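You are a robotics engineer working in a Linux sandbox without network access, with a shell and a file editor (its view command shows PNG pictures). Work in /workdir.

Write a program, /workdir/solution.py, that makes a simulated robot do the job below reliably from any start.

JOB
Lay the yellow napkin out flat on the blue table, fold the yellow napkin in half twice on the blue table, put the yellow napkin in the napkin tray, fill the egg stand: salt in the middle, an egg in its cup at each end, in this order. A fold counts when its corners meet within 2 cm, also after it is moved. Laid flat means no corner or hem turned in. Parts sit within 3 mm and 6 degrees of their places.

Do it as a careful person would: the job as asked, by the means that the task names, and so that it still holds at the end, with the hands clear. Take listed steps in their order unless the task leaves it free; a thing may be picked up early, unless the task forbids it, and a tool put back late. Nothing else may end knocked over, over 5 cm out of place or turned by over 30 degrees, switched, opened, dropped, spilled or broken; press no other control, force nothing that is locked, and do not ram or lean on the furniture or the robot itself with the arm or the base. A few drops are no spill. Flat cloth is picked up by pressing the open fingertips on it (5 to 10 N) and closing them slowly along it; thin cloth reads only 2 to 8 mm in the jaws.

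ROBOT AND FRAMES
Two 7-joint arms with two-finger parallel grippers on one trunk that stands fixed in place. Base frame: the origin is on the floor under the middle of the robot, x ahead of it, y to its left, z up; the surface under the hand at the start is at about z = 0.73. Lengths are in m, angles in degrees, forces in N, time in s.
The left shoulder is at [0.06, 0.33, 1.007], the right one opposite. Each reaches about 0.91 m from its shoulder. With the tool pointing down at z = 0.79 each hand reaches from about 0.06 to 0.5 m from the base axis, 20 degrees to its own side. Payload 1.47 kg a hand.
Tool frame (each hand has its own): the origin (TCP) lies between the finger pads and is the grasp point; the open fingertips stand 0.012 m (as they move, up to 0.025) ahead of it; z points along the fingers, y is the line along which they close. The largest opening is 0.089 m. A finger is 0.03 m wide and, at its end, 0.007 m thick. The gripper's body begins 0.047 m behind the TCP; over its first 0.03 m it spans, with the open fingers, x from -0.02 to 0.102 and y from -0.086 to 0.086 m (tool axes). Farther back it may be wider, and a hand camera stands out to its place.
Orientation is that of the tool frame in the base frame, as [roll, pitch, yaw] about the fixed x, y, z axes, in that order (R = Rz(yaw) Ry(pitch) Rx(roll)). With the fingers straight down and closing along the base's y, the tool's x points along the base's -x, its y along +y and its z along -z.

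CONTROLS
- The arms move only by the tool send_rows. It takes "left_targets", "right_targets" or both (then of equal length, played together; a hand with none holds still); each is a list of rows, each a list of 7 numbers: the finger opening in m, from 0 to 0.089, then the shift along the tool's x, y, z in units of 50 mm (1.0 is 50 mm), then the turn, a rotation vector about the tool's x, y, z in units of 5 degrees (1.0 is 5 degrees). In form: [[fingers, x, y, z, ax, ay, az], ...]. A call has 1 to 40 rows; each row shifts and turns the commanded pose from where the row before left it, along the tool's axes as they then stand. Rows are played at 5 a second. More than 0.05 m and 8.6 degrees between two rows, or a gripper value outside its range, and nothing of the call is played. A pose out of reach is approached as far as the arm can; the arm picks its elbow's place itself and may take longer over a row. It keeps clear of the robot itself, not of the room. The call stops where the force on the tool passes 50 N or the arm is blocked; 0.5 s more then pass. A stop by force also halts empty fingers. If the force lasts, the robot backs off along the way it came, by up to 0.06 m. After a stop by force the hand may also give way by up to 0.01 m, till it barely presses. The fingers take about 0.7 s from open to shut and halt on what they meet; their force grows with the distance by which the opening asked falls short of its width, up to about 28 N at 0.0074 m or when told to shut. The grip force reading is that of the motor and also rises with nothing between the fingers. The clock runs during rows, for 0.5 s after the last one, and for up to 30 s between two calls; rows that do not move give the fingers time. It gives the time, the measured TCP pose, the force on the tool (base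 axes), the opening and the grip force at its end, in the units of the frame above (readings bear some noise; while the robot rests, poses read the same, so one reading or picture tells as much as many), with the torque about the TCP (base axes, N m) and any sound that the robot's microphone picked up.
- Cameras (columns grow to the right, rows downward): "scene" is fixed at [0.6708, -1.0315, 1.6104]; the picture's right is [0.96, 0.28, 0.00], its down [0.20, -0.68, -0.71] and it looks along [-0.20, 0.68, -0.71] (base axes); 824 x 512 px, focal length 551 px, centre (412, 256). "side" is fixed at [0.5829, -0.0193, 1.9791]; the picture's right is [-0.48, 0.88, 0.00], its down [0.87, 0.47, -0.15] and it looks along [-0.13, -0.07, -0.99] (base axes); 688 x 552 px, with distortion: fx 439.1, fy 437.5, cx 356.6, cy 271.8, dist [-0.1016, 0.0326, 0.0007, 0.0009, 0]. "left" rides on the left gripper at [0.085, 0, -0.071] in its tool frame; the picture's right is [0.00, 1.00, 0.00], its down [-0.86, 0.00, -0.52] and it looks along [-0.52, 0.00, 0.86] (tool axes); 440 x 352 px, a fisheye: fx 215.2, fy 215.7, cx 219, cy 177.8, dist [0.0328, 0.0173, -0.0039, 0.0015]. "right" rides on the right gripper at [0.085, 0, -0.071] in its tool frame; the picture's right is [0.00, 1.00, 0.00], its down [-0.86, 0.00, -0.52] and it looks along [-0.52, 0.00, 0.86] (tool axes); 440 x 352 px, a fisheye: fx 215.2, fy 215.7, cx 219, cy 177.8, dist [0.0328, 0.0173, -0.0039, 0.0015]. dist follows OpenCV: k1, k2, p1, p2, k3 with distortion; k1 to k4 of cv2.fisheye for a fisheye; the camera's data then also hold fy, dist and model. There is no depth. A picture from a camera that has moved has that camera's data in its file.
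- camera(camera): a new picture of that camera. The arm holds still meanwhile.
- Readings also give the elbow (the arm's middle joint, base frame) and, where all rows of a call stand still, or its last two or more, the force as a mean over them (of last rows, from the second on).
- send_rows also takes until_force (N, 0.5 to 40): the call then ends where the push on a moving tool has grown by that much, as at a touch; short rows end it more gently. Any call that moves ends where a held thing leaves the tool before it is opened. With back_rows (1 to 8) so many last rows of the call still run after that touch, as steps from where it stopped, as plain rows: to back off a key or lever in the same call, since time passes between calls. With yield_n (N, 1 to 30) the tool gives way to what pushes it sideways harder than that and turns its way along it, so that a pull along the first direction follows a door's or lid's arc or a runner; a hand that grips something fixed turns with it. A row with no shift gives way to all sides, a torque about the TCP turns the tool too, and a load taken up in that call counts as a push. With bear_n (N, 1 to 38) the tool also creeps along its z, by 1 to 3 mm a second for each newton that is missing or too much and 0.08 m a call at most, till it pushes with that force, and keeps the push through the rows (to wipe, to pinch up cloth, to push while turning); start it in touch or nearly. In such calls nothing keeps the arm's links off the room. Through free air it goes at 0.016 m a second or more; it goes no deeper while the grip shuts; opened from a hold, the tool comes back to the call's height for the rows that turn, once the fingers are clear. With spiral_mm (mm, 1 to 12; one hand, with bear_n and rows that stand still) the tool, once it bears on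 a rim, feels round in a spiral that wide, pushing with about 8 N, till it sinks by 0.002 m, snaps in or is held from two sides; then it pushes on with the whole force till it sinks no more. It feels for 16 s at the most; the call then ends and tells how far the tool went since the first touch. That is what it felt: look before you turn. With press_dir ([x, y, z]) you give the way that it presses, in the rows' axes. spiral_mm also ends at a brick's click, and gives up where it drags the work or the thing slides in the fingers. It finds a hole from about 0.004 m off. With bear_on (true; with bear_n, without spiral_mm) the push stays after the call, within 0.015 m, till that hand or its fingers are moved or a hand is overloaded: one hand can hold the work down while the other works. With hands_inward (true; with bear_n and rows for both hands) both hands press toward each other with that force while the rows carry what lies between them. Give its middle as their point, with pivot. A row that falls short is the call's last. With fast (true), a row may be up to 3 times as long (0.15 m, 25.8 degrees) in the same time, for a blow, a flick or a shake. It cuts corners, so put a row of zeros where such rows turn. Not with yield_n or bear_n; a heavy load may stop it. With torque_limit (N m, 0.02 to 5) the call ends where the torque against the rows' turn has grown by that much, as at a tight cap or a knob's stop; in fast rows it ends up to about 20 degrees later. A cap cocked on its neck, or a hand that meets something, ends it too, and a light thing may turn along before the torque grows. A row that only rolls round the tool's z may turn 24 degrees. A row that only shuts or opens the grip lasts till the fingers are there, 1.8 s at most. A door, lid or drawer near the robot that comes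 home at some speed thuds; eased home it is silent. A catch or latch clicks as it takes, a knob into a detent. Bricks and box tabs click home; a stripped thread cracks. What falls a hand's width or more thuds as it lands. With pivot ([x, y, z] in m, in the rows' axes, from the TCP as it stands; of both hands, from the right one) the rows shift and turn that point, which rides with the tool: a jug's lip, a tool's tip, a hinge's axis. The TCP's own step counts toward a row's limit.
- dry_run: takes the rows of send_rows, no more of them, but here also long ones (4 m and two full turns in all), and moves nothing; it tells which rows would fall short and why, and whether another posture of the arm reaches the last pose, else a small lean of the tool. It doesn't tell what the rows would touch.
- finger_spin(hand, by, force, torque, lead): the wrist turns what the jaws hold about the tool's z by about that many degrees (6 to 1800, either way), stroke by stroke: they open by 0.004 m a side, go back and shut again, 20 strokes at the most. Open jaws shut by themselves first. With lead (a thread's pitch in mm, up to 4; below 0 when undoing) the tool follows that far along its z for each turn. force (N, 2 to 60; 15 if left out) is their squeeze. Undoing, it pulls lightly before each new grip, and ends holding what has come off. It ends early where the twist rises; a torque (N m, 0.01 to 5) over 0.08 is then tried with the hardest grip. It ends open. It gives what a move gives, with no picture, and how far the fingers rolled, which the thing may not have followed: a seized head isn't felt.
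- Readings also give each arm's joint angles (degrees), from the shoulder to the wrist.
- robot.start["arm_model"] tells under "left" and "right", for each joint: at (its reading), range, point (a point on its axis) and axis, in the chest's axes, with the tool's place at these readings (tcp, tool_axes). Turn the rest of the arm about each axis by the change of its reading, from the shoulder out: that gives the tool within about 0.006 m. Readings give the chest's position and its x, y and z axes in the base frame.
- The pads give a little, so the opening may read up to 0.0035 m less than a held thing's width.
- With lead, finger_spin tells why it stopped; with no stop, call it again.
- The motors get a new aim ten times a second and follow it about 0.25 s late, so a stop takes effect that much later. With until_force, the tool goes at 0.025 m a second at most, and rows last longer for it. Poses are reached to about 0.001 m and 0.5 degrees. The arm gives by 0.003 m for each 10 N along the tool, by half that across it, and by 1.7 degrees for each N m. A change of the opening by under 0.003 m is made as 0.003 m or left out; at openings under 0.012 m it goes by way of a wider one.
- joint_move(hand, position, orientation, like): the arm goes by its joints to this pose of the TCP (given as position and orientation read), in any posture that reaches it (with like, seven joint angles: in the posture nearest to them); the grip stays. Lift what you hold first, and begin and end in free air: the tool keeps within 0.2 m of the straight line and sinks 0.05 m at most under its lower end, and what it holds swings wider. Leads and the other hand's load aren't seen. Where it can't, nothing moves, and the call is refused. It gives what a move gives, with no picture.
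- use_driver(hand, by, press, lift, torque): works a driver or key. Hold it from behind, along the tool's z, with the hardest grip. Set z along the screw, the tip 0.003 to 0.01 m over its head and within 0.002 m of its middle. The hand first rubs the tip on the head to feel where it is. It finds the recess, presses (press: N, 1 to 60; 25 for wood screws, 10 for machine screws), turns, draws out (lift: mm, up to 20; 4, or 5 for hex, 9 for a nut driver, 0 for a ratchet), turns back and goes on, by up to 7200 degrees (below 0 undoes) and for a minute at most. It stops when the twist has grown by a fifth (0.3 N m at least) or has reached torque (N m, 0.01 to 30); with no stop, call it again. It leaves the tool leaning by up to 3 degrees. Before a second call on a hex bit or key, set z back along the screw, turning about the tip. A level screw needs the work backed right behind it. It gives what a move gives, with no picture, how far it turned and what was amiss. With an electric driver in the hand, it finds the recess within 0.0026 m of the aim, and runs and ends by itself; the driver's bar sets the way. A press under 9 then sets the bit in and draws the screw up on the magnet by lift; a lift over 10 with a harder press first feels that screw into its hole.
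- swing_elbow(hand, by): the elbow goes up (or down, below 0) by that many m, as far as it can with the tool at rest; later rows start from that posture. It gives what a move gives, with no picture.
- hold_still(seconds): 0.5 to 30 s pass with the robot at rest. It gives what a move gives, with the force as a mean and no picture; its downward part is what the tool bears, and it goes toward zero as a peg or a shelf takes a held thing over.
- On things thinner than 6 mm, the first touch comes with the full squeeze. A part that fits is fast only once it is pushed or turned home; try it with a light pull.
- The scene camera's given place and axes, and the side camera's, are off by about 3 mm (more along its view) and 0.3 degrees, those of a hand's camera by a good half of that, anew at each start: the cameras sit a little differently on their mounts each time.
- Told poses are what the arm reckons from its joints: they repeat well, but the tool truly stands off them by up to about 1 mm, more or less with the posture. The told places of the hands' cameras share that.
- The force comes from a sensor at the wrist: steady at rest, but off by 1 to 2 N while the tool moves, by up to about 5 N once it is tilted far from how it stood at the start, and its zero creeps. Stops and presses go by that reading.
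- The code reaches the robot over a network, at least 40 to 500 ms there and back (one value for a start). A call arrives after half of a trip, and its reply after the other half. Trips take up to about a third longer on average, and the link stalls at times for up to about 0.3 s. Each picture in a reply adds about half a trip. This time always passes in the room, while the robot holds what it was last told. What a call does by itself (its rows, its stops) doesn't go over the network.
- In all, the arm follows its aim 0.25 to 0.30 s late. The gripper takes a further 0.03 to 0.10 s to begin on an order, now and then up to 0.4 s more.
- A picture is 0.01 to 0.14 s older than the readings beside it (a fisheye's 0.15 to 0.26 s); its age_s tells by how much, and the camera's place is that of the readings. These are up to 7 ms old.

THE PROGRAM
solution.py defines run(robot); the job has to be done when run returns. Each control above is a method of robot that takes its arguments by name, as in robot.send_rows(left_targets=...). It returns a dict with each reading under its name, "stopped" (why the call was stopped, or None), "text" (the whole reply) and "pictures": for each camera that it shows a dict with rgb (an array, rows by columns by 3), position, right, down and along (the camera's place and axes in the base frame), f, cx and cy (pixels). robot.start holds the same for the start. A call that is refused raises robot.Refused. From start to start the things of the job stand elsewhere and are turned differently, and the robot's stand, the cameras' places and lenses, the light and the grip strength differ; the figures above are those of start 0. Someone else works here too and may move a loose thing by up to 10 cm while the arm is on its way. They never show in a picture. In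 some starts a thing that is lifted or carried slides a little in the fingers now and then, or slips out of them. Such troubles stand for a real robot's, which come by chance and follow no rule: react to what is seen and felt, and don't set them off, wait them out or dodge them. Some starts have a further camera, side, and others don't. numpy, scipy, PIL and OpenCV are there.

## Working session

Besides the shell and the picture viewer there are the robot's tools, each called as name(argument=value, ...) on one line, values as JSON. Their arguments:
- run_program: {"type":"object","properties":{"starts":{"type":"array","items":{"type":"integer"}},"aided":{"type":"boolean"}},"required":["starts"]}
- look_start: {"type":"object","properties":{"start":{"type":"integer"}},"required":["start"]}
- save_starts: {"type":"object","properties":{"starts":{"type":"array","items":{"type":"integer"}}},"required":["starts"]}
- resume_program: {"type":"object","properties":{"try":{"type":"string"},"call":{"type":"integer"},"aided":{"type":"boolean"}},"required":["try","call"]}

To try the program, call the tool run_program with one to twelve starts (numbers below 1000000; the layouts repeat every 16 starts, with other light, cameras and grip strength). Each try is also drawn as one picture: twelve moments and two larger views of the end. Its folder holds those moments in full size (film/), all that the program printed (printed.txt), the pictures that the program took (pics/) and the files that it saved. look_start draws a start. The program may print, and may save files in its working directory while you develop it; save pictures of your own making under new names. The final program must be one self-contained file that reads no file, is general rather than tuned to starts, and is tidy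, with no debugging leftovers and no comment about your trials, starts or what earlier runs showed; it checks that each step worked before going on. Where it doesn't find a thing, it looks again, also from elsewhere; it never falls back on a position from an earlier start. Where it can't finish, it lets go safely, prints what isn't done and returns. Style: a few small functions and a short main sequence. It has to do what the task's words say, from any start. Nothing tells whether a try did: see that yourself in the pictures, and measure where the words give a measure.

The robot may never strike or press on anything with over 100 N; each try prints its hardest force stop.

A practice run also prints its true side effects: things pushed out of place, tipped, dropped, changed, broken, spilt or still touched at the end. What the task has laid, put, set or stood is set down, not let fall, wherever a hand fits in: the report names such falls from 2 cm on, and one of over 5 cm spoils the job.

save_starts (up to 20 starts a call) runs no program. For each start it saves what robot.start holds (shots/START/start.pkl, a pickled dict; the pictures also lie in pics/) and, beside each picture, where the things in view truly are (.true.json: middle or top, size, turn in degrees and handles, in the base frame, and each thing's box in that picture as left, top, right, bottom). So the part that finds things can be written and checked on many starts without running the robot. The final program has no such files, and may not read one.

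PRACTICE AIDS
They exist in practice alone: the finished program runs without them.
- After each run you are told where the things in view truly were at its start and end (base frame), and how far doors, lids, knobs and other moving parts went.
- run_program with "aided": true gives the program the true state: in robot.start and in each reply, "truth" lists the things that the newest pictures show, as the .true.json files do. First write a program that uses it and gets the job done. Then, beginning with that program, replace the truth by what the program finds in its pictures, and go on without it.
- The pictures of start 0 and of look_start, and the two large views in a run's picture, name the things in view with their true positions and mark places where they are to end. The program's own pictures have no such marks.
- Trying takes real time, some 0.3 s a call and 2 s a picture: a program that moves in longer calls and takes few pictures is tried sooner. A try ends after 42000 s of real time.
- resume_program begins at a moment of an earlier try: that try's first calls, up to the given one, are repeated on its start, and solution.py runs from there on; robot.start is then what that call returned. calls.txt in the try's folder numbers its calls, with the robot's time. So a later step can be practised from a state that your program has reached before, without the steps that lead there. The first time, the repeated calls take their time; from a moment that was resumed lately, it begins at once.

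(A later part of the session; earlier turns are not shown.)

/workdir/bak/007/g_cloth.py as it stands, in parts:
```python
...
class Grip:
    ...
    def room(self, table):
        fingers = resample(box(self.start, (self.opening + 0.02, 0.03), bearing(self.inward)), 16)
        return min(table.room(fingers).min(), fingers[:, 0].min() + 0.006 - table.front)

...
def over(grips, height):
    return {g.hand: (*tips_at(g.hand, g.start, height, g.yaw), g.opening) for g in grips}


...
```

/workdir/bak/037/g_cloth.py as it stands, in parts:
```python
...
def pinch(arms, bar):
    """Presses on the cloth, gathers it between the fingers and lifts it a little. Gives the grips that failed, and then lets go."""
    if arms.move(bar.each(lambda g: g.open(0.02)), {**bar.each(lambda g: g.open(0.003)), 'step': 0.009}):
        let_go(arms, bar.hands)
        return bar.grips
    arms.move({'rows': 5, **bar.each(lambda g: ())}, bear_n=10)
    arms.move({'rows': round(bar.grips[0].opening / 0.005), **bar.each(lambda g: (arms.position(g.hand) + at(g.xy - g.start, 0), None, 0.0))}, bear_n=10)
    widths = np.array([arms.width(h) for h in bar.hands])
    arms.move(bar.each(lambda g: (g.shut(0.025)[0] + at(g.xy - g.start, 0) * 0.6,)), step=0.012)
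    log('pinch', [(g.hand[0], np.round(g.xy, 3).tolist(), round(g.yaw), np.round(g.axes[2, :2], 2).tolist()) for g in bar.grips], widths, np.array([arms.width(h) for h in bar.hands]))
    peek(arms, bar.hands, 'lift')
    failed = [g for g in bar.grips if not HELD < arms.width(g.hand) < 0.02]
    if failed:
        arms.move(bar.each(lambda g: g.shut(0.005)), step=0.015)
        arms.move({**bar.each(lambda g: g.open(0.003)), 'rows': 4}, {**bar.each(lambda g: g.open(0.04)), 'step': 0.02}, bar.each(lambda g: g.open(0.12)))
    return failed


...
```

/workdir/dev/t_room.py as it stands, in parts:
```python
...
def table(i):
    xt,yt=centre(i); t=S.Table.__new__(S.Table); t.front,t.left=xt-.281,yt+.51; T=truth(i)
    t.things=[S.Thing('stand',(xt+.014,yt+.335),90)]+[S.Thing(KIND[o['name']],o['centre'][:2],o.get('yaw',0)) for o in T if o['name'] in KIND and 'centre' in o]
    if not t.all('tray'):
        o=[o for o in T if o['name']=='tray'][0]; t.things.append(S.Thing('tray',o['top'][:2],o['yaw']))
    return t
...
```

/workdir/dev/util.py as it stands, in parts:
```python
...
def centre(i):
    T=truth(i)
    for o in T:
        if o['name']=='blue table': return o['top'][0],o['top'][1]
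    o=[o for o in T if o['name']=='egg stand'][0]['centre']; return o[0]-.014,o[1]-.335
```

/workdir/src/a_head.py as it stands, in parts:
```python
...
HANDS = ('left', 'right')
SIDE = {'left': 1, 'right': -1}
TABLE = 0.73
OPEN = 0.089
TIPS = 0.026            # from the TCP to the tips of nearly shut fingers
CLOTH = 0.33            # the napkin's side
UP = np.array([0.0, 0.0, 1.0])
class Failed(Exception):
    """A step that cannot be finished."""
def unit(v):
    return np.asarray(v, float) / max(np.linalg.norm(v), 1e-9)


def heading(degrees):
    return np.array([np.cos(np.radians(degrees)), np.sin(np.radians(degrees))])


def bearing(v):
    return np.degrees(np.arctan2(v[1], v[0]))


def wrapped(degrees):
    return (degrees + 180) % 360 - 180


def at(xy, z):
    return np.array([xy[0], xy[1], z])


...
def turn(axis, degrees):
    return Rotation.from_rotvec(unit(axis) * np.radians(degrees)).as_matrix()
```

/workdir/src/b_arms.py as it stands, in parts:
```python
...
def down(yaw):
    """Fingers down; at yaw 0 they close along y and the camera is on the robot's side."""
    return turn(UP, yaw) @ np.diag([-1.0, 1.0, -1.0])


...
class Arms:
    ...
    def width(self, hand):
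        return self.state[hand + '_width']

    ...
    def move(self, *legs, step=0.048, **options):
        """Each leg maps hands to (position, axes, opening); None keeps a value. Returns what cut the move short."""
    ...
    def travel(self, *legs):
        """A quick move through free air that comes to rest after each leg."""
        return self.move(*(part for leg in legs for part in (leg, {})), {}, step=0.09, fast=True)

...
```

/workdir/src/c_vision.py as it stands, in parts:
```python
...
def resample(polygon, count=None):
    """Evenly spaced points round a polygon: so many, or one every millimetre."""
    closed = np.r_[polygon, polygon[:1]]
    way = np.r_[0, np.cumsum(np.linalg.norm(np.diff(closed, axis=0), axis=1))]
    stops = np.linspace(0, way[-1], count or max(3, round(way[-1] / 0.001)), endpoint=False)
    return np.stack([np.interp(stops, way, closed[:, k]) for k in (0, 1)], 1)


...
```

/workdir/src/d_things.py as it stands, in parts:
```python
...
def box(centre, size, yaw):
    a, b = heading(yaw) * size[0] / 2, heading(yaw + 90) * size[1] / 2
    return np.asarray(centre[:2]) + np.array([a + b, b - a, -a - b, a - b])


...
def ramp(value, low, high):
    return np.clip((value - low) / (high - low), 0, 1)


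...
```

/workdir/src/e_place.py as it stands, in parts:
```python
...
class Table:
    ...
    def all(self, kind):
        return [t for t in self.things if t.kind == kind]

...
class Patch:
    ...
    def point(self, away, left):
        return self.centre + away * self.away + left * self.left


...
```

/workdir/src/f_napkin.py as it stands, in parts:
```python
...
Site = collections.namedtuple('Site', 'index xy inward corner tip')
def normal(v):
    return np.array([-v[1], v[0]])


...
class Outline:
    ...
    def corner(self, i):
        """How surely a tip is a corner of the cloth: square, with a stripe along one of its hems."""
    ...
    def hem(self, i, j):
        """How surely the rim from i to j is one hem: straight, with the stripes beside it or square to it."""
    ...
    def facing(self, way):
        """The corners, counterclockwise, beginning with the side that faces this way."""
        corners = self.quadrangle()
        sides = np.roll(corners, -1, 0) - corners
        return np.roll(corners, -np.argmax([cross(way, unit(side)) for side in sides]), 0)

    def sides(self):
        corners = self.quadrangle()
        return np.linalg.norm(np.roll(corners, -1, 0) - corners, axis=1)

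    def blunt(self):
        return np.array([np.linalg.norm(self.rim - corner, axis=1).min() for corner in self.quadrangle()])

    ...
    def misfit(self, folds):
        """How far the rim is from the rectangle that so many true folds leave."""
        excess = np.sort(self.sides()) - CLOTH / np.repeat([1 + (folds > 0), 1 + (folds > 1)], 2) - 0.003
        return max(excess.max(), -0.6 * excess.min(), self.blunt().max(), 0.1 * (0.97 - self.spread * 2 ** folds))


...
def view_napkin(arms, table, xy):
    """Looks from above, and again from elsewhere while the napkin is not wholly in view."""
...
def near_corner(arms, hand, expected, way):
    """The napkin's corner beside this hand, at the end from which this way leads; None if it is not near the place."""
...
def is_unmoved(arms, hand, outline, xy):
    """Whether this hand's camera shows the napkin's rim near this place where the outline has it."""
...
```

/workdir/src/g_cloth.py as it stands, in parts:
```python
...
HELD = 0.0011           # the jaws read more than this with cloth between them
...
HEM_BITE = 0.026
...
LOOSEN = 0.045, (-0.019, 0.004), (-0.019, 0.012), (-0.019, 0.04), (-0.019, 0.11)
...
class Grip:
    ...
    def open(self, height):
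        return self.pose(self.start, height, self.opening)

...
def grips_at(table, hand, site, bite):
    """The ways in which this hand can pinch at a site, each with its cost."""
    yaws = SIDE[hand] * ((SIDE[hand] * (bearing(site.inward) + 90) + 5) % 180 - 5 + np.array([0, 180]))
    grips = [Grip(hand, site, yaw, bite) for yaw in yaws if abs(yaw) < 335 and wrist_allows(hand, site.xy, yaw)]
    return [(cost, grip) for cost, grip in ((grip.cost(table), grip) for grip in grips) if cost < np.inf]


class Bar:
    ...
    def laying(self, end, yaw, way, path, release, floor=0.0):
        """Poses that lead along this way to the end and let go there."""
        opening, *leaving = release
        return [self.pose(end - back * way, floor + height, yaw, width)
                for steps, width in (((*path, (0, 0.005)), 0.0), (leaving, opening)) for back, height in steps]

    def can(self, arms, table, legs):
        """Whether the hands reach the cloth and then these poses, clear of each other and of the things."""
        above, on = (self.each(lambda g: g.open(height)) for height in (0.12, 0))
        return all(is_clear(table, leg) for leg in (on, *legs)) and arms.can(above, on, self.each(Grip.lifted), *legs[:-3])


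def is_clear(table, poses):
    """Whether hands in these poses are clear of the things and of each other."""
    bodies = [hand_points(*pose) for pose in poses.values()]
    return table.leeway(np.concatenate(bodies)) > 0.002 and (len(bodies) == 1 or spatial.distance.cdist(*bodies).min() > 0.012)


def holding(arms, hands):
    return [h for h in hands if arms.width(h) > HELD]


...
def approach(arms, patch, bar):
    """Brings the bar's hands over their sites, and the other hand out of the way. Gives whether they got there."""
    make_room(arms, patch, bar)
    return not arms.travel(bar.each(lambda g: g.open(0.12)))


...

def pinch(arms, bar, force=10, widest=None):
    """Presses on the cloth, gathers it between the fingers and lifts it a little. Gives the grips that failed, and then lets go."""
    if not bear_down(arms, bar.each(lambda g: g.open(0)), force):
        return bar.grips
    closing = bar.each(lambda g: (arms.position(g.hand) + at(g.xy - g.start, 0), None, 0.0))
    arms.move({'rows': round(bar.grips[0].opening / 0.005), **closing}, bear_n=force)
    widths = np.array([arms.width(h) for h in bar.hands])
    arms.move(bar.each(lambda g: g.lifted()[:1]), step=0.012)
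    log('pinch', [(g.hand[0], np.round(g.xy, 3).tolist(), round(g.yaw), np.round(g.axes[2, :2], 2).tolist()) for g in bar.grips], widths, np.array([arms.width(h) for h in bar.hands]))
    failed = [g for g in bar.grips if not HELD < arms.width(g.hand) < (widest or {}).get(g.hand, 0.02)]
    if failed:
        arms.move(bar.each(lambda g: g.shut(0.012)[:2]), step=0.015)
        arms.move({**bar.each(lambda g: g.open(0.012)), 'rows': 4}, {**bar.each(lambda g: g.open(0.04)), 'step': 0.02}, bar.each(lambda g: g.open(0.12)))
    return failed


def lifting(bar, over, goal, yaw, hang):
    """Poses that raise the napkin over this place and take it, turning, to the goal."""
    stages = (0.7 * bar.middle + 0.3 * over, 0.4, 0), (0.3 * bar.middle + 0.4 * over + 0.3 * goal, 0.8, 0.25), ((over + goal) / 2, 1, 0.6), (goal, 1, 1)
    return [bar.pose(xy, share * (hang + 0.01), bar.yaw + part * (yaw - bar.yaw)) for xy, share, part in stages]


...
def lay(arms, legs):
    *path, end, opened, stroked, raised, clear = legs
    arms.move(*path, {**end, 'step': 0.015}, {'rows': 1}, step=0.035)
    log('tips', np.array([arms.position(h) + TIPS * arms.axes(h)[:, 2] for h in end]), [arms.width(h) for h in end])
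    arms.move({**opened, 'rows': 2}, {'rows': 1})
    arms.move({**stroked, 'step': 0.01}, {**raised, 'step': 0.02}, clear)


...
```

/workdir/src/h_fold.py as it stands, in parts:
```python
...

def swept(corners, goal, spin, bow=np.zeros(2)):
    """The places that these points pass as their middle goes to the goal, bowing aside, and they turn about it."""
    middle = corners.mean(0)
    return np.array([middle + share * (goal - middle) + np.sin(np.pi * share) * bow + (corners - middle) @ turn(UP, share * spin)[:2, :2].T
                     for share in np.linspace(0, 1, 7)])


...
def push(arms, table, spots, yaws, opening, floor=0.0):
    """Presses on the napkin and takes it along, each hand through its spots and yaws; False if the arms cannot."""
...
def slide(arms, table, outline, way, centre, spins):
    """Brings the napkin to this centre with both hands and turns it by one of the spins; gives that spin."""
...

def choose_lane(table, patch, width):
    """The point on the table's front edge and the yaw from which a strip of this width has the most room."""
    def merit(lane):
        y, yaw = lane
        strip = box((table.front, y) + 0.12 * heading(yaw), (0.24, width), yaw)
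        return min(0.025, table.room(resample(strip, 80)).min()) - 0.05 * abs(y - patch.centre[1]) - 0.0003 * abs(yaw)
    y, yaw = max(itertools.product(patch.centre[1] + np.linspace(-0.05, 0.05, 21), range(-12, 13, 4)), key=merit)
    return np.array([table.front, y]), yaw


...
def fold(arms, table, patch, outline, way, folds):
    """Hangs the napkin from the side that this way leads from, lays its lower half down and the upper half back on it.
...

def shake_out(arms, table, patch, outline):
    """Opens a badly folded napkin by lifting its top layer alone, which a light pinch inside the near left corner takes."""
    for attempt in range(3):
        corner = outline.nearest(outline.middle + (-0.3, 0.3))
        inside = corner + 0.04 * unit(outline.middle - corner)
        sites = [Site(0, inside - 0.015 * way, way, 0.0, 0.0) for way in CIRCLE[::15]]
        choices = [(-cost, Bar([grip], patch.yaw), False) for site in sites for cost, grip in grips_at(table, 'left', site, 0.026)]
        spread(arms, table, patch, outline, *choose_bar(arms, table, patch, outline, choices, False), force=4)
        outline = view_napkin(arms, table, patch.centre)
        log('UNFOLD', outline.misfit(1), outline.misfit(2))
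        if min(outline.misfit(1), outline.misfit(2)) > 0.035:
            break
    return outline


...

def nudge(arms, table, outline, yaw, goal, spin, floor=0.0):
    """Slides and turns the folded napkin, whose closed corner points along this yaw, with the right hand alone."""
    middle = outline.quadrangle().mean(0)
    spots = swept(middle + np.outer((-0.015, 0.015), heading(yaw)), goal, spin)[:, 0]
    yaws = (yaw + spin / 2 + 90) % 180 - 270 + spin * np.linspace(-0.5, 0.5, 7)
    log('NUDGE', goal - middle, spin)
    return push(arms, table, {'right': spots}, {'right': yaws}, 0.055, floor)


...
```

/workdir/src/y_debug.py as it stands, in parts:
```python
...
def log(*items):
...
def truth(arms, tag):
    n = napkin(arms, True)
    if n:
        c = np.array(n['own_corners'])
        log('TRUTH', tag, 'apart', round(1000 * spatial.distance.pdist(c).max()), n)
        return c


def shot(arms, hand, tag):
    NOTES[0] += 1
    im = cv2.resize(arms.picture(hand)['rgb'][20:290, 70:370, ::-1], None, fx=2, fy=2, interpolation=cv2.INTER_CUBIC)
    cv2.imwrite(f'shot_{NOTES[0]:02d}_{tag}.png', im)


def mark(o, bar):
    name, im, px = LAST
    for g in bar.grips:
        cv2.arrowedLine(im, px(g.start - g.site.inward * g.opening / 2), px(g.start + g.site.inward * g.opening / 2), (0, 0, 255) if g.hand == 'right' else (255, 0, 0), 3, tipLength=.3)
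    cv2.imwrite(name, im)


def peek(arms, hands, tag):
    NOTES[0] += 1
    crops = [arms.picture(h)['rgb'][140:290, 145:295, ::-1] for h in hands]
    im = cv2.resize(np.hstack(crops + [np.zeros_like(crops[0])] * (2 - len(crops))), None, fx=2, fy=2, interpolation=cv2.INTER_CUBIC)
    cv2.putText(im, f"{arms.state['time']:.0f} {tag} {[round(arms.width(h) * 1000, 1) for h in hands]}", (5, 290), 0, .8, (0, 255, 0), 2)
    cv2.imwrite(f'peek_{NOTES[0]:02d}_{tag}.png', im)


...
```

```bash
cd /workdir && python3 - <<'EOF'
import re
s = open('src/h_fold.py').read()
head_end = s.index('def swept(')
s = '''

# ---------------------------------------------------------------- sliding and folding

QUARTER = (CLOTH / 2 + 0.005,) * 2
OVERHANG = 0.027                        # of the napkin's end beyond the table's edge, to be taken by its faces
DEPTHS = np.array([0.036, 0.021])       # of the left and right fingertips under that end


''' + s[head_end:]
a, b = s.index('def choose_lane('), s.index('def shake_out(')
s = s[:a] + '''def choose_lane(table, patch, width, yaws):
    """The point on the table's front edge and the yaw from which a strip of this width has the most room."""
    def merit(lane):
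        y, yaw = lane
        strip = box((table.front, y) + 0.12 * heading(yaw), (0.24, width), yaw)
        return min(0.025, table.room(resample(strip, 80)).min()) - 0.05 * abs(y - patch.centre[1]) - 0.0003 * abs(yaw)
    y, yaw = max(itertools.product(patch.centre[1] + np.linspace(-0.05, 0.05, 21), yaws), key=merit)
    return np.array([table.front, y]), yaw


class Hem(Bar):
    """Two pinches, with the cameras outward, near the ends of one hem."""
    hang, trail = CLOTH - HEM_BITE, 0.234

    def __init__(self, grips, inset):
        super().__init__(grips)
        self.insets = np.array([inset, inset])

    def landing(self, lower, yaw):
        """Poses that let the held corners down on these two and leave them."""
        return self.laying(lower.mean(0) + 0.019 * heading(yaw), yaw, -heading(yaw), ((0.02, 0.017),), LOOSEN, 0.013)


class Clamps:
    """Both hands, pointing down and inward from the sides, with the napkin's overhanging end between their pads."""
    hands, yaw, hang, trail, insets = HANDS, 0.0, 0.32, 0.214, DEPTHS + 0.005

    def __init__(self, front, sides, pitches):
        tips = sides - DEPTHS * (1, -1)
        self.front, self.pitches = front, dict(zip(HANDS, pitches))
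        self.middle, self.span = np.array([front - 0.021, tips.mean()]), tips[0] - tips[1] - 0.01

    def hand_pose(self, hand, middle, height, yaw, opening, out):
        """A hand with the tip of its lower pad so high and so far out; it leans back when it is high in front of the table."""
        lean = 40 * ramp(self.front - middle[0], -0.04, 0.03) * ramp(height, 0.05, 0.15)
        axes = turn(UP, yaw) @ turn((0, 1, 0), lean) @ turn((SIDE[hand], 0, 0), self.pitches[hand] - 90) @ down(180)
        tip = at(middle + SIDE[hand] * (self.span / 2 + out) * heading(yaw + 90), TABLE + height)
        return tip - (TIPS - 0.014 * (opening / OPEN) ** 3) * axes[:, 2] + SIDE[hand] * opening / 2 * axes[:, 1], axes, opening

    def pose(self, middle, height, yaw, opening=0.0, out=0.0):
        return {h: self.hand_pose(h, middle, height, yaw, opening, out) for h in HANDS}

    def taking(self):
        """Poses that bring the lower fingers down beside the end, in under it and up, and then shut the upper ones on it."""
        stages = (0.02, 0.09, 0.06, 0.05), (-0.002, 0.02, 0.055, 0.06), (-0.002, -0.044, 0.05, 0.08), (0, -0.044, 0.008, 0.085), (0, 0.006, 0, 0.045)
        return [{h: self.hand_pose(h, self.middle + (ahead, 0), max(height, share * height), 0, max(share, 0.7) * opening, 0.005 + share * out)
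                 for h, share in zip(HANDS, (1, 0.6))} for ahead, height, out, opening in stages] + [self.pose(self.middle, 0.007, 0)]

    def landing(self, lower, yaw):
        """Poses that let the held corners down on these two, going by the open side, and leave them."""
        end = lower[0] - (self.span / 2 + self.insets[0]) * heading(yaw + 90) + 0.005 * heading(yaw)
        stages = (0.04, 0.03, 0, 0), (0.015, 0.018, 0, 0), (0, 0.016, 0, 0), (0, 0.016, 0.02, 0), (0, 0.018, 0.02, 0.03), (0, 0.035, 0.02, 0.052), (0, 0.12, 0.02, 0.052)
        return [self.pose(end + ahead * heading(yaw), height, yaw, opening, out) for ahead, height, opening, out in stages]


def doubling(bar, edge, yaw, out):
    """Where the free end comes to lie, and the poses that hang it so far out over the table's edge, drag it there and turn back."""
    way, skew = heading(yaw), bar.span / 2 * abs(np.sin(np.radians(yaw)))
    end, start = edge + (0.03 + skew) * way, edge - (out + skew) * way
    forth = [(start, bar.hang + 0.01), (start, 0.18 if out > 0 else bar.hang), (end + 0.02 * way, 0.15 if out > 0 else bar.hang - 0.04)]
    back = [(end + ahead * way, height) for ahead, height in ((bar.trail, 0.13), (0.165, 0.125), (0.12, 0.1), (0.08, 0.068))]
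    return end, [bar.pose(xy, height, yaw) for xy, height in forth + back]


def lower_corners(bar, end, yaw):
    return end + np.outer((bar.span / 2 + bar.insets) * (1, -1), heading(yaw + 90))


def near_corners(arms, expected, way):
    """Both near corners, each seen by the hand beside it; one that is not seen is placed by the other."""
    seen = [near_corner(arms, h, xy, way) for h, xy in zip(HANDS, expected)]
    log('corners', *seen, 'expected', np.array(expected))
    shifts = [xy - place for xy, place in zip(seen, expected) if xy is not None]
    return expected + np.array(shifts) if shifts else None


def double(arms, bar, over, edge, yaw, out):
    """Hangs the napkin from the bar, lays its lower half down and the upper half back on it, corner on corner."""
    end, legs = doubling(bar, edge, yaw, out)
    arms.move(*lifting(bar, over, edge, yaw, bar.hang)[:-1], legs[0], step=0.04)
    truth(arms, 'hung')
    arms.move(*legs, {'rows': 2}, step=0.035)
    lower = near_corners(arms, lower_corners(bar, end, yaw), heading(yaw))
    for h in HANDS:
        shot(arms, h, 'look' + h)
    truth(arms, 'look')
    lower = lower_corners(bar, end, yaw) if lower is None else lower
    lay(arms, bar.landing(lower, np.clip(bearing(lower[0] - lower[1]) - 90, yaw - 8, yaw + 8)))
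    truth(arms, 'released')


def hem_between(table, corners, inset):
    """The pinches for the hem between these two corners, the left one first; None if the hands have no room there."""
    along = unit(corners[1] - corners[0])
    sites = [Site(0, xy + SIDE[h] * inset * along, normal(along), 1.0, 1.0) for h, xy in zip(HANDS, corners)]
    grips = [grip for h, site in zip(HANDS, sites) for _, grip in grips_at(table, h, site, HEM_BITE) if abs(grip.yaw) > 200]
    return Hem(grips, inset) if len(grips) == 2 else None


def plan_first_fold(arms, table, outline, corners, edge, yaw):
    """The pinches and the distance in front of the table with which the arms can fold from this hem; None if they cannot."""
    for inset, out in itertools.product((0.018, 0.025), (0.04, 0.02, -0.02)):
        bar = hem_between(table, corners, inset)
        if bar:
            end, legs = doubling(bar, edge, yaw, out)
            if bar.can(arms, table, lifting(bar, outline.middle, edge, yaw, bar.hang) + legs + bar.landing(lower_corners(bar, end, yaw), yaw)):
                return bar, out


def fold_first(arms, table, patch, outline):
    """Folds the flat napkin in half, with its crease on the far side, or else slides it to where the hands get at its near hem."""
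    corners, lane = outline.facing(-patch.away), choose_lane(table, patch, CLOTH, range(-12, 13, 4))
    plan = plan_first_fold(arms, table, outline, corners, *lane)
    if not plan or not approach(arms, patch, plan[0]):
        skew = wrapped(bearing(corners[0] + corners[3] - corners[1] - corners[2]) - 90 - patch.yaw)
        slide(arms, table, outline, patch.away, patch.point(0.01, 0), [-skew, 0])
        return
    bar, out = plan
    seen = near_corners(arms, corners[:2], heading(bar.yaw))
    if seen is not None and np.abs(seen - corners[:2]).max() < 0.03:
        bar = hem_between(table, seen, bar.insets[0]) or bar
        mark(outline, bar)
        log('FOLD out', out, 'lane', *lane, 'span', bar.span)
        truth(arms, 'before')
        if not pinch(arms, bar):
            double(arms, bar, outline.middle, *lane, out)


def front_edge(view, rough):
    """The x of the table's front edge, from a view whose camera stood behind it; the blue's blur reaches a little beyond it."""
    near = np.abs(view.xy[:, 0, 0] - rough) < 0.02
    blue = np.exp(view.light - view.yellow)[near]
    bare = (np.abs(view.red + view.yellow)[near][-6:].max(0) < 0.16) & (blue[-6:].min(0) > 0.6)
    if near.sum() < 35 or bare.sum() < 100:
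        return rough
    return view.xy[near, 0, 0][ndimage.gaussian_filter1d(np.diff(blue[:, bare].mean(1)), 1.5).argmax()] + 0.0035


def overhang(arms, table, patch, outline):
    """Slides the half-folded napkin square to the table's front edge, till its near end hangs over."""
    corners, (edge, _) = outline.facing(-heading(0)), choose_lane(table, patch, CLOTH - 0.03, [0])
    spin = 90 - bearing(corners[0] + corners[3] - corners[1] - corners[2])
    turned = swept(corners, corners.mean(0), spin)[-1]
    stages = swept(corners, corners.mean(0) + edge - (OVERHANG + turned[0, 0], turned[:2, 1].mean()), spin)
    log('OVERHANG', spin, edge, stages[0])
    for depth in (0.28, 0.45):
        spots = {h: np.array([(1 - depth) * side, (1 - depth) * (1 - side), depth * (1 - side), depth * side]) @ stages for h, side in zip(HANDS, (0.88, 0.12))}
        if push(arms, table, spots, {h: 270 * SIDE[h] + spin * np.linspace(-0.5, 0.5, 7) for h in HANDS}, 0.012):
            return
    raise Failed("there is no room to slide the napkin over the table's edge")


def plan_second_fold(arms, table, sides):
    """The flattest clamps, and the distance in front of the table, with which the arms can fold between these sides."""
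    for pitches, out in itertools.product(((48, 55), (55, 55), (55, 62), (62, 66)), (0.045, 0.03)):
        bar = Clamps(table.front, sides, pitches)
        end, legs = doubling(bar, bar.middle + (0.021, 0), 0, out)
        legs = bar.taking() + legs + bar.landing(lower_corners(bar, end, 0), 0)[2::3]
        if all(is_clear(table, leg) for leg in legs) and arms.can(*legs):
            return bar, out
    raise Failed("there is no room to take the napkin at the table's edge")


def fold_second(arms, table, patch, outline):
    """Folds the half-folded napkin, whose crease is on the right, again, or else slides it to where its end can be taken."""
    near = outline.facing(-heading(0))[:2]
    if abs(table.front - OVERHANG - near[0, 0] + 0.002) > 0.007 or abs(near[0, 0] - near[1, 0]) > 0.014:
        return overhang(arms, table, patch, outline)
    across = outline.rim[np.abs(outline.rim[:, 0] - table.front - 0.015) < 0.01, 1]
    bar, out = plan_second_fold(arms, table, np.array([across.max() - 0.002, across.min() + 0.002]))
    log('FOLD out', out, bar.pitches, bar.middle, 'span', bar.span)
    above, beside, below, under, raised, shut = bar.taking()
    truth(arms, 'before')
    stopped = arms.travel(above) or not is_unmoved(arms, 'left', outline, near[0] + (0.06, 0))
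    stopped = stopped or arms.move(beside, below, {**under, 'step': 0.02}, {**raised, 'step': 0.008}, {**shut, 'rows': 6}, {'rows': 1}, step=0.03)
    truth(arms, 'shut')
    if stopped or len(holding(arms, HANDS)) < 2:
        arms.move(raised, beside, above, step=0.02)
    else:
        arms.move(bar.pose(bar.middle + (0.008, 0), 0.045, 0), step=0.015)
        peek(arms, HANDS, 'lift')
        double(arms, bar, bar.middle + (0.08, 0), bar.middle + (0.021, 0), 0, out)


def fold_in_half(arms, table, patch, outline, fold, folds):
    """Works at a fold till the napkin's outline is no longer that of so many folds; gives its outline then."""
    for attempt in range(5):
        table.front = front_edge(outline.view, table.front)
        fold(arms, table, patch, outline)
        outline = view_napkin(arms, table, patch.centre)
        if outline.misfit(folds) > 0.03:
            break
    return outline


def fold_twice(arms, table, patch, outline):
    """Folds the flat napkin toward the robot, turns its crease to the right and folds it again; gives its outline then."""
    outline = fold_in_half(arms, table, patch, outline, fold_first, 0)
    log('HALF', outline.misfit(1), outline.sides(), outline.blunt())
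    if outline.misfit(1) > 0.015:
        return outline
    slide(arms, table, outline, patch.away, patch.centre, (-85, -75, -60))
    return fold_in_half(arms, table, patch, view_napkin(arms, table, patch.centre), fold_second, 1)


''' + s[b:]
s = s.replace('''def nudge(arms''', '''# ---------------------------------------------------------------- stowing

TOW_BITE = 0.04
TRAIL = 0.135           # from the towing fingers to the part of the napkin that drags


def nudge(arms''')
open('src/h_fold.py', 'w').write(s)
s = open('src/g_cloth.py').read()
s = s.replace("def pinch(arms, bar, force=10, widest=None):", "def pinch(arms, bar, force=10):").replace("if not HELD < arms.width(g.hand) < (widest or {}).get(g.hand, 0.02)]", "if not HELD < arms.width(g.hand) < 0.02]")
open('src/g_cloth.py', 'w').write(s)
EOF
grep -n "STOW\|LINE\|NUDGE\|IN TRAY\|stowed\|TRUTH slid\|QUARTER" runs/040_start{65,67,73,74,75,78,79}/log.txt | sed 's/runs.040_//' | awk -F: '{print $1, $3}' | cut -c1-190 | grep -A6 "QUARTER" | head -80
```

```text
start65/log.txt  306.7 QUARTER 0.007 [0.1568, 0.1711, 0.1587, 0.1742] [0.0066, 0.0029, 0.0028, 0.006]
start65/log.txt  316.1 IN TRAY 0.353 yaw -51.151 24.130 [-0.0719, 0.3648]
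start65/log.txt  316.1 LINE 40.800 [0.7266, -0.2132]
start65/log.txt  316.1 NUDGE [0.2387, -0.0794] -69.130
start65/log.txt  330.6 TRUTH slid apart 20 own=[[0.774, -0.116, 0.734], [0.772, -0.102, 0.732], [0.78, -0.101, 0.731], [0.768, -0.108, 0.745]] top=0.758 open=0.25
start65/log.txt  341.5 IN TRAY 0.281 yaw -117.048 48.165 [0.1689, 0.2956]
start65/log.txt  341.5 STOW tray [0.5602, -0.4977] 14.788 cost 3.165 yaws -117.051 -120.216 final 44.997
--
start67/log.txt  280.1 QUARTER 0.009 [0.174, 0.1554, 0.1692, 0.1661] [0.0089, 0.0012, 0.0011, 0.0003]
start67/log.txt  290.9 IN TRAY 0.348 yaw -46.439 48.146 [-0.1679, 0.3595]
start67/log.txt  290.9 LINE 25.817 [0.4486, -0.226]
start67/log.txt  290.9 NUDGE [0.01, -0.0693] -23.146
start67/log.txt  303.3 TRUTH slid apart 26 own=[[0.418, -0.131, 0.735], [0.423, -0.128, 0.737], [0.409, -0.123, 0.752], [0.407, -0.138, 0.731]] top=0.752 open=0.27
start67/log.txt  309.5 IN TRAY 0.287 yaw -69.776 24.745 [-0.1582, 0.2922]
start67/log.txt  309.5 STOW tray [0.6053, -0.5169] 85.479 cost 21.290 yaws -69.822 -49.570 final 44.951
--
start73/log.txt  268.3 QUARTER 0.008 [0.1665, 0.1755, 0.161, 0.1611] [0.0014, 0.0075, 0.0025, 0.0039]
start73/log.txt  279.1 IN TRAY 0.284 yaw -44.050 44.991 [-0.1295, 0.3113]
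start73/log.txt  279.1 LINE 45.887 [0.4599, -0.0885]
start73/log.txt  279.1 NUDGE [0.0167, -0.0339] -39.991
start73/log.txt  291.7 TRUTH slid apart 25 own=[[0.454, 0.016, 0.744], [0.461, 0.01, 0.742], [0.447, 0.019, 0.741], [0.441, -0.002, 0.733]] top=0.752 open=0.26
start73/log.txt  298.5 IN TRAY 0.265 yaw -83.156 6.055 [-0.114, 0.279]
start73/log.txt  298.5 STOW tray [0.5723, -0.3677] 0.789 cost 41.948 yaws -83.249 -44.320 final 44.892
--
start74/log.txt  291.2 QUARTER 0.033 [0.2012, 0.1173, 0.134, 0.1243] [0.0108, 0.0261, 0.0045, 0.004]
start74/log.txt  435.9 TRUTH slid apart 470 own=[[0.399, -0.355, 0.731], [0.729, -0.344, 0.742], [0.731, -0.023, 0.738], [0.408, -0.032, 0.746]] top=0.746 open=0.96
start74/log.txt  490.4 TRUTH slid apart 324 own=[[0.392, -0.147, 0.732], [0.388, -0.146, 0.731], [0.698, -0.053, 0.731], [0.695, -0.072, 0.758]] top=0.758 open=0.49
start74/log.txt  529.7 QUARTER 0.008 [0.1765, 0.1594, 0.1702, 0.1576] [0.0029, 0.0037, 0.0041, 0.0016]
start74/log.txt  541.9 IN TRAY 0.299 yaw -46.838 47.675 [-0.1343, 0.3273]
start74/log.txt  541.9 LINE 28.664 [0.4869, -0.2431]
start74/log.txt  541.9 NUDGE [-0.0094, -0.0632] -14.675
start74/log.txt  555.6 TRUTH slid apart 16 own=[[0.439, -0.148, 0.736], [0.441, -0.158, 0.736], [0.43, -0.148, 0.737], [0.434, -0.145, 0.731]] top=0.753 open=0.24
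start74/log.txt  567.4 IN TRAY 0.248 yaw -59.855 34.644 [-0.1411, 0.2667]
start74/log.txt  567.4 STOW tray [0.6299, -0.5073] 85.501 cost 26.911 yaws -59.904 -55.548 final 38.951
--
start75/log.txt  274.3 QUARTER 0.008 [0.1764, 0.1724, 0.1711, 0.1688] [0.0081, 0.0032, 0.0012, 0.0015]
start75/log.txt  285.2 IN TRAY 0.339 yaw -49.500 38.312 [-0.0855, 0.3628]
start75/log.txt  285.2 LINE 61.735 [0.8037, -0.1626]
start75/log.txt  285.2 NUDGE [0.3107, -0.1203] -83.312
start75/log.txt  299.6 TRUTH slid apart 19 own=[[0.865, -0.06, 0.736], [0.868, -0.07, 0.732], [0.866, -0.072, 0.733], [0.849, -0.068, 0.731]] top=0.747 open=0.26
start75/log.txt  310.3 IN TRAY 0.279 yaw -122.043 55.747 [0.2294, 0.244]
start75/log.txt  310.3 STOW tray [0.5787, -0.4025] 2.211 cost 13.681 yaws -122.080 -132.827 final 44.963
--
start78/log.txt  356.0 QUARTER 0.008 [0.1555, 0.1683, 0.1559, 0.1706] [0.008, 0.0032, 0.0018, 0.0053]
start78/log.txt  366.8 IN TRAY 0.391 yaw -50.077 15.844 [-0.1261, 0.3799]
start78/log.txt  366.8 LINE 44.069 [0.7467, -0.0962]
start78/log.txt  366.8 NUDGE [0.2433, -0.0697] -60.844
start78/log.txt  381.8 TRUTH slid apart 34 own=[[0.759, 0.024, 0.74], [0.774, -0.007, 0.74], [0.769, 0.01, 0.74], [0.754, 0.005, 0.739]] top=0.759 open=0.23
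start78/log.txt  392.0 IN TRAY 0.285 yaw -105.247 50.734 [0.1195, 0.315]
start78/log.txt  392.0 STOW tray [0.6285, -0.4052] 24.019 cost 6.166 yaws -105.262 -110.995 final 44.986
--
start79/log.txt  309.0 QUARTER 0.014 [0.1561, 0.1691, 0.165, 0.1819] [0.0036, 0.0106, 0.002, 0.0063]
start79/log.txt  642.2 TRUTH slid apart 331 own=[[0.383, -0.041, 0.731], [0.39, -0.068, 0.732], [0.71, -0.024, 0.738], [0.714, -0.025, 0.731]] top=0.746 open=0.5
start79/log.txt  674.5 QUARTER 0.008 [0.1663, 0.1617, 0.1662, 0.1633] [0.0081, 0.0021, 0.0035, 0.0033]
start79/log.txt  685.5 IN TRAY 0.338 yaw -46.793 77.472 [-0.1629, 0.36]
start79/log.txt  685.5 LINE 8.039 [0.5865, -0.1221]
start79/log.txt  685.5 NUDGE [0.0956, -0.0065] -32.472
start79/log.txt  698.9 TRUTH slid apart 26 own=[[0.554, -0.015, 0.731], [0.548, -0.027, 0.738], [0.57, -0.015, 0.732], [0.567, -0.016, 0.737]] top=0.753 open=0.26
start79/log.txt  709.8 IN TRAY 0.296 yaw -79.592 44.720 [-0.069, 0.3535]
start79/log.txt  709.8 STOW tray [0.6535, -0.4767] 55.688 cost 0.875 yaws -79.589 -79.309 final 45.003
```

```bash
cd /workdir && for s in 64 65 67 73 74 75 78 79; do echo == $s; grep -v " quad \| joints \|unmoved\| tips " runs/040_start$s/log.txt | grep -m1 -B3 -A7 "STOW" | cut -c1-215; done
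```

```text
== 64
 548.4 TRUTH slid apart 38 own=[[0.721, -0.206, 0.731], [0.689, -0.192, 0.738], [0.721, -0.212, 0.736], [0.717, -0.211, 0.734]] top=0.752 open=0.26
 550.1 view 36 0.265 [0.159, 0.165, 0.174, 0.186] [4.0, 4.0, 1.0, 16.0] own=[[0.721, -0.206, 0.731], [0.689, -0.192, 0.738], [0.721, -0.212, 0.736], [0.717, -0.211, 0.734]] top=0.752 open=0.26
 554.1 IN TRAY 0.274 yaw -129.835 44.575 [0.2116, 0.2552]
 554.1 STOW tray [0.4304, -0.5379] 5.590 cost 0.544 yaws -129.833 -129.408 final 45.001
 568.0 pinch [('r', [0.594, -0.338], -220, [0.0, 0.0])] [0.0039] [0.0036]
 568.0 TRUTH lifted apart 37 own=[[0.726, -0.209, 0.731], [0.695, -0.194, 0.738], [0.726, -0.214, 0.735], [0.722, -0.214, 0.733]] top=0.772 open=0.24
 577.4 TRUTH stowed apart 39 own=[[0.5, -0.463, 0.737], [0.464, -0.448, 0.738], [0.495, -0.459, 0.74], [0.493, -0.456, 0.74]] top=0.763 open=0.26
 579.9 WOUND right [62.0, 51.0, -127.0, 116.0, 39.0, 98.0, 19.0] [-33.0, 0.0, 0.0, 110.0, 0.0, 70.0, 57.0] [0.0001, -0.0005, -0.0005]
 583.4 UNWOUND right [-32.0, -20.0, -1.0, 119.0, -0.0, 82.0, 57.0]
 583.4 view 37 0.273 [0.171, 0.162, 0.171, 0.195] [15.0, 8.0, 1.0, 10.0] own=[[0.5, -0.463, 0.737], [0.464, -0.448, 0.738], [0.495, -0.459, 0.74], [0.493, -0.456, 0.74]] top=0.763 open=0.26
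 588.1 IN TRAY -0.016 yaw -124.212 50.045 [-0.006, -0.0015]
== 65
 336.5 UNWOUND right [11.0, 21.0, -2.0, 71.0, 0.0, 88.0, 100.0]
 336.5 view 21 0.252 [0.157, 0.173, 0.16, 0.176] [8.0, 2.0, 2.0, 5.0] own=[[0.774, -0.116, 0.734], [0.772, -0.102, 0.732], [0.78, -0.101, 0.731], [0.768, -0.108, 0.745]] top=0.758 open=0.25
 341.5 IN TRAY 0.281 yaw -117.048 48.165 [0.1689, 0.2956]
 341.5 STOW tray [0.5602, -0.4977] 14.788 cost 3.165 yaws -117.051 -120.216 final 44.997
 356.8 pinch [('r', [0.694, -0.267], -207, [0.0, 0.0])] [0.0076] [0.0029]
 356.8 TRUTH lifted apart 19 own=[[0.78, -0.113, 0.734], [0.778, -0.099, 0.731], [0.786, -0.099, 0.731], [0.774, -0.105, 0.744]] top=0.773 open=0.22
 365.8 TRUTH stowed apart 27 own=[[0.581, -0.406, 0.74], [0.594, -0.404, 0.737], [0.602, -0.403, 0.737], [0.579, -0.406, 0.75]] top=0.756 open=0.26
 367.6 view 22 0.271 [0.161, 0.172, 0.16, 0.2] [4.0, 2.0, 5.0, 8.0] own=[[0.581, -0.406, 0.74], [0.594, -0.404, 0.737], [0.602, -0.403, 0.737], [0.579, -0.406, 0.75]] top=0.756 open=0.26
 372.2 IN TRAY 0.148 yaw -113.411 82.355 [0.0546, 0.1492]
 372.2 STOW tray [0.4887, -0.6497] 74.234 cost 86.551 yaws -113.123 -150.507 final 45.259
 386.1 pinch [('r', [0.516, -0.568], -203, [0.0, 0.0])] [0.0025] [0.0025]
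== 67
 303.3 TRUTH slid apart 26 own=[[0.418, -0.131, 0.735], [0.423, -0.128, 0.737], [0.409, -0.123, 0.752], [0.407, -0.138, 0.731]] top=0.752 open=0.27
 305.2 view 23 0.254 [0.178, 0.158, 0.168, 0.159] [4.0, 4.0, 1.0, 1.0] own=[[0.418, -0.131, 0.735], [0.423, -0.128, 0.737], [0.409, -0.123, 0.752], [0.407, -0.138, 0.731]] top=0.752 open=0.27
 309.5 IN TRAY 0.287 yaw -69.776 24.745 [-0.1582, 0.2922]
 309.5 STOW tray [0.6053, -0.5169] 85.479 cost 21.290 yaws -69.822 -49.570 final 44.951
 323.8 pinch [('r', [0.473, -0.298], -160, [0.0, 0.0])] [0.0028] [0.0028]
 323.8 TRUTH lifted apart 29 own=[[0.416, -0.126, 0.735], [0.421, -0.123, 0.737], [0.407, -0.119, 0.754], [0.408, -0.136, 0.73]] top=0.765 open=0.24
 333.3 TRUTH stowed apart 30 own=[[0.55, -0.429, 0.742], [0.554, -0.426, 0.745], [0.537, -0.446, 0.759], [0.538, -0.447, 0.738]] top=0.761 open=0.26
 336.0 WOUND right [124.0, -22.0, -135.0, 77.0, -15.0, 88.0, 78.0] [-22.0, 0.0, 0.0, 110.0, 0.0, 70.0, 68.0] [0.0008, -0.0007, -0.0004]
 339.7 UNWOUND right [-19.0, 16.0, -3.0, 78.0, 1.0, 86.0, 68.0]
 339.7 view 24 0.270 [0.178, 0.166, 0.165, 0.184] [9.0, 16.0, 2.0, 12.0] own=[[0.55, -0.429, 0.742], [0.554, -0.426, 0.745], [0.537, -0.446, 0.759], [0.538, -0.447, 0.738]] top=0.761 open=0.26
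 347.3 IN TRAY 0.276 yaw -51.123 39.318 [0.2935, 0.1352]
== 73
 291.7 TRUTH slid apart 25 own=[[0.454, 0.016, 0.744], [0.461, 0.01, 0.742], [0.447, 0.019, 0.741], [0.441, -0.002, 0.733]] top=0.752 open=0.26
 293.8 view 18 0.252 [0.175, 0.162, 0.161, 0.166] [7.0, 3.0, 4.0, 4.0] own=[[0.454, 0.016, 0.744], [0.461, 0.01, 0.742], [0.447, 0.019, 0.741], [0.441, -0.002, 0.733]] top=0.752 open=0.26
 298.5 IN TRAY 0.265 yaw -83.156 6.055 [-0.114, 0.279]
 298.5 STOW tray [0.5723, -0.3677] 0.789 cost 41.948 yaws -83.249 -44.320 final 44.892
 313.2 pinch [('r', [0.468, -0.16], -173, [0.0, 0.0])] [0.0053] [0.0028]
 313.2 TRUTH lifted apart 25 own=[[0.46, 0.022, 0.744], [0.467, 0.016, 0.742], [0.452, 0.027, 0.741], [0.446, 0.005, 0.733]] top=0.777 open=0.23
 323.1 TRUTH stowed apart 30 own=[[0.513, -0.291, 0.747], [0.521, -0.29, 0.748], [0.505, -0.295, 0.753], [0.503, -0.312, 0.738]] top=0.755 open=0.26
 326.0 WOUND right [123.0, -18.0, -123.0, 84.0, -15.0, 86.0, 89.0] [-11.0, 0.0, 0.0, 110.0, 0.0, 70.0, 79.0] [0.0016, 0.0005, 0.0]
 329.5 UNWOUND right [-9.0, 10.0, -2.0, 86.0, 0.0, 84.0, 79.0]
 329.5 view 19 0.271 [0.183, 0.164, 0.17, 0.176] [9.0, 12.0, 0.0, 7.0] own=[[0.513, -0.291, 0.747], [0.521, -0.29, 0.748], [0.505, -0.295, 0.753], [0.503, -0.312, 0.738]] top=0.755 open=0.26
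 334.9 IN TRAY -0.022 yaw -45.421 43.668 [0.0053, -0.0003]
== 74
 561.5 UNWOUND right [8.0, -10.0, 2.0, 110.0, 1.0, 81.0, 99.0]
 561.5 view 32 0.251 [0.159, 0.167, 0.159, 0.177] [4.0, 3.0, 0.0, 7.0] own=[[0.439, -0.148, 0.736], [0.441, -0.158, 0.736], [0.43, -0.148, 0.737], [0.434, -0.145, 0.731]] top=0.753 open=0.24
 567.4 IN TRAY 0.248 yaw -59.855 34.644 [-0.1411, 0.2667]
 567.4 STOW tray [0.6299, -0.5073] 85.501 cost 26.911 yaws -59.904 -55.548 final 38.951
 583.0 pinch [('r', [0.525, -0.305], -150, [0.0, 0.0])] [0.0048] [0.0044]
 583.0 TRUTH lifted apart 16 own=[[0.439, -0.142, 0.736], [0.441, -0.152, 0.736], [0.43, -0.141, 0.737], [0.435, -0.138, 0.731]] top=0.772 open=0.22
 593.6 TRUTH stowed apart 13 own=[[0.619, -0.4, 0.745], [0.612, -0.405, 0.742], [0.609, -0.396, 0.744], [0.614, -0.393, 0.739]] top=0.758 open=0.25
 596.4 WOUND right [128.0, -35.0, -119.0, 66.0, -30.0, 94.0, 92.0] [-15.0, 0.0, 0.0, 110.0, 0.0, 70.0, 75.0] [-0.0004, 0.0, 0.0002]
 600.2 UNWOUND right [-13.0, 24.0, -2.0, 66.0, 1.0, 89.0, 75.0]
 600.2 view 33 0.265 [0.169, 0.176, 0.164, 0.177] [10.0, 12.0, 3.0, 6.0] own=[[0.619, -0.4, 0.745], [0.612, -0.405, 0.742], [0.609, -0.396, 0.744], [0.614, -0.393, 0.739]] top=0.758 open=0.25
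 605.9 IN TRAY 0.092 yaw -71.512 18.850 [0.0256, 0.1049]
== 75
 306.0 UNWOUND right [17.0, 24.0, -3.0, 67.0, 1.0, 89.0, 104.0]
 306.0 view 19 0.275 [0.175, 0.176, 0.171, 0.17] [8.0, 5.0, 1.0, 2.0] own=[[0.865, -0.06, 0.736], [0.868, -0.07, 0.732], [0.866, -0.072, 0.733], [0.849, -0.068, 0.731]] top=0.747 open=0.26
 310.3 IN TRAY 0.279 yaw -122.043 55.747 [0.2294, 0.244]
 310.3 STOW tray [0.5787, -0.4025] 2.211 cost 13.681 yaws -122.080 -132.827 final 44.963
 324.1 pinch [('r', [0.765, -0.224], -32, [-0.17, 0.0])] [0.0041] [0.0041]
 324.1 TRUTH lifted apart 20 own=[[0.866, -0.053, 0.734], [0.87, -0.062, 0.731], [0.869, -0.064, 0.732], [0.851, -0.066, 0.731]] top=0.763 open=0.24
 333.8 TRUTH stowed apart 28 own=[[0.653, -0.322, 0.744], [0.671, -0.33, 0.743], [0.669, -0.33, 0.743], [0.644, -0.324, 0.737]] top=0.757 open=0.26
 337.4 view 20 0.283 [0.177, 0.167, 0.193, 0.174] [15.0, 1.0, 12.0, 5.0] own=[[0.653, -0.322, 0.744], [0.671, -0.33, 0.743], [0.669, -0.33, 0.743], [0.644, -0.324, 0.737]] top=0.757 open=0.26
 341.6 IN TRAY 0.067 yaw -135.688 43.979 [0.0011, 0.1038]
 341.6 STOW tray [0.5803, -0.5017] 0.333 cost 100.611 yaws -135.874 -44.948 final 44.720
 356.7 pinch [('r', [0.529, -0.45], -226, [0.0, 0.0])] [0.0048] [0.0028]
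== 78
 387.5 UNWOUND right [23.0, 31.0, -3.0, 56.0, 2.0, 93.0, 110.0]
 387.5 view 23 0.250 [0.155, 0.172, 0.155, 0.173] [10.0, 5.0, 1.0, 7.0] own=[[0.759, 0.024, 0.74], [0.774, -0.007, 0.74], [0.769, 0.01, 0.74], [0.754, 0.005, 0.739]] top=0.759 open=0.23
 392.0 IN TRAY 0.285 yaw -105.247 50.734 [0.1195, 0.315]
 392.0 STOW tray [0.6285, -0.4052] 24.019 cost 6.166 yaws -105.262 -110.995 final 44.986
 406.5 pinch [('r', [0.727, -0.161], -195, [0.0, 0.0])] [0.0029] [0.0029]
 406.5 TRUTH lifted apart 33 own=[[0.76, 0.029, 0.736], [0.775, 0.0, 0.74], [0.77, 0.016, 0.74], [0.754, 0.01, 0.737]] top=0.761 open=0.22
 416.1 TRUTH stowed apart 46 own=[[0.677, -0.308, 0.752], [0.695, -0.349, 0.742], [0.694, -0.332, 0.738], [0.675, -0.311, 0.749]] top=0.754 open=0.27
 418.3 view 24 0.290 [0.179, 0.181, 0.184, 0.175] [5.0, 11.0, 10.0, 6.0] own=[[0.677, -0.308, 0.752], [0.695, -0.349, 0.742], [0.694, -0.332, 0.738], [0.675, -0.311, 0.749]] top=0.754 open=0.27
 425.6 IN TRAY 0.253 yaw -119.242 54.612 [0.2672, 0.1009]
 425.6 STOW tray [0.365, -0.5107] 6.146 cost 92.186 yaws -119.543 -129.169 final 44.685
 433.7 STOP stopped in row 4 (right hand): the force on the tool changed by as much as was asked
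== 79
 704.3 UNWOUND right [24.0, 17.0, -4.0, 77.0, 1.0, 86.0, 110.0]
 704.3 view 39 0.253 [0.161, 0.168, 0.167, 0.168] [2.0, 3.0, 4.0, 11.0] own=[[0.554, -0.015, 0.731], [0.548, -0.027, 0.738], [0.57, -0.015, 0.732], [0.567, -0.016, 0.737]] top=0.753 open=0.26
 709.8 IN TRAY 0.296 yaw -79.592 44.720 [-0.069, 0.3535]
 709.8 STOW tray [0.6535, -0.4767] 55.688 cost 0.875 yaws -79.589 -79.309 final 45.003
 724.1 pinch [('r', [0.599, -0.195], -170, [0.0, 0.0])] [0.0046] [0.0034]
 724.1 TRUTH lifted apart 26 own=[[0.56, -0.013, 0.731], [0.552, -0.026, 0.737], [0.575, -0.014, 0.732], [0.572, -0.016, 0.737]] top=0.768 open=0.23
 734.9 TRUTH stowed apart 39 own=[[0.644, -0.369, 0.74], [0.633, -0.386, 0.742], [0.668, -0.368, 0.741], [0.662, -0.37, 0.744]] top=0.76 open=0.26
 737.4 view 40 0.271 [0.17, 0.165, 0.172, 0.193] [7.0, 19.0, 2.0, 16.0] own=[[0.644, -0.369, 0.74], [0.633, -0.386, 0.742], [0.668, -0.368, 0.741], [0.662, -0.37, 0.744]] top=0.76 open=0.26
 742.0 IN TRAY 0.154 yaw -83.247 80.108 [-0.0405, 0.1612]
 742.0   File "solution.py", line 1607, in stow     yaw = tow(arms, table, patch, outline, yaw)   File "solution.py", line 1591, in tow     raise Failed('there is no room to tow the napkin into the tray') <run_path>
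```

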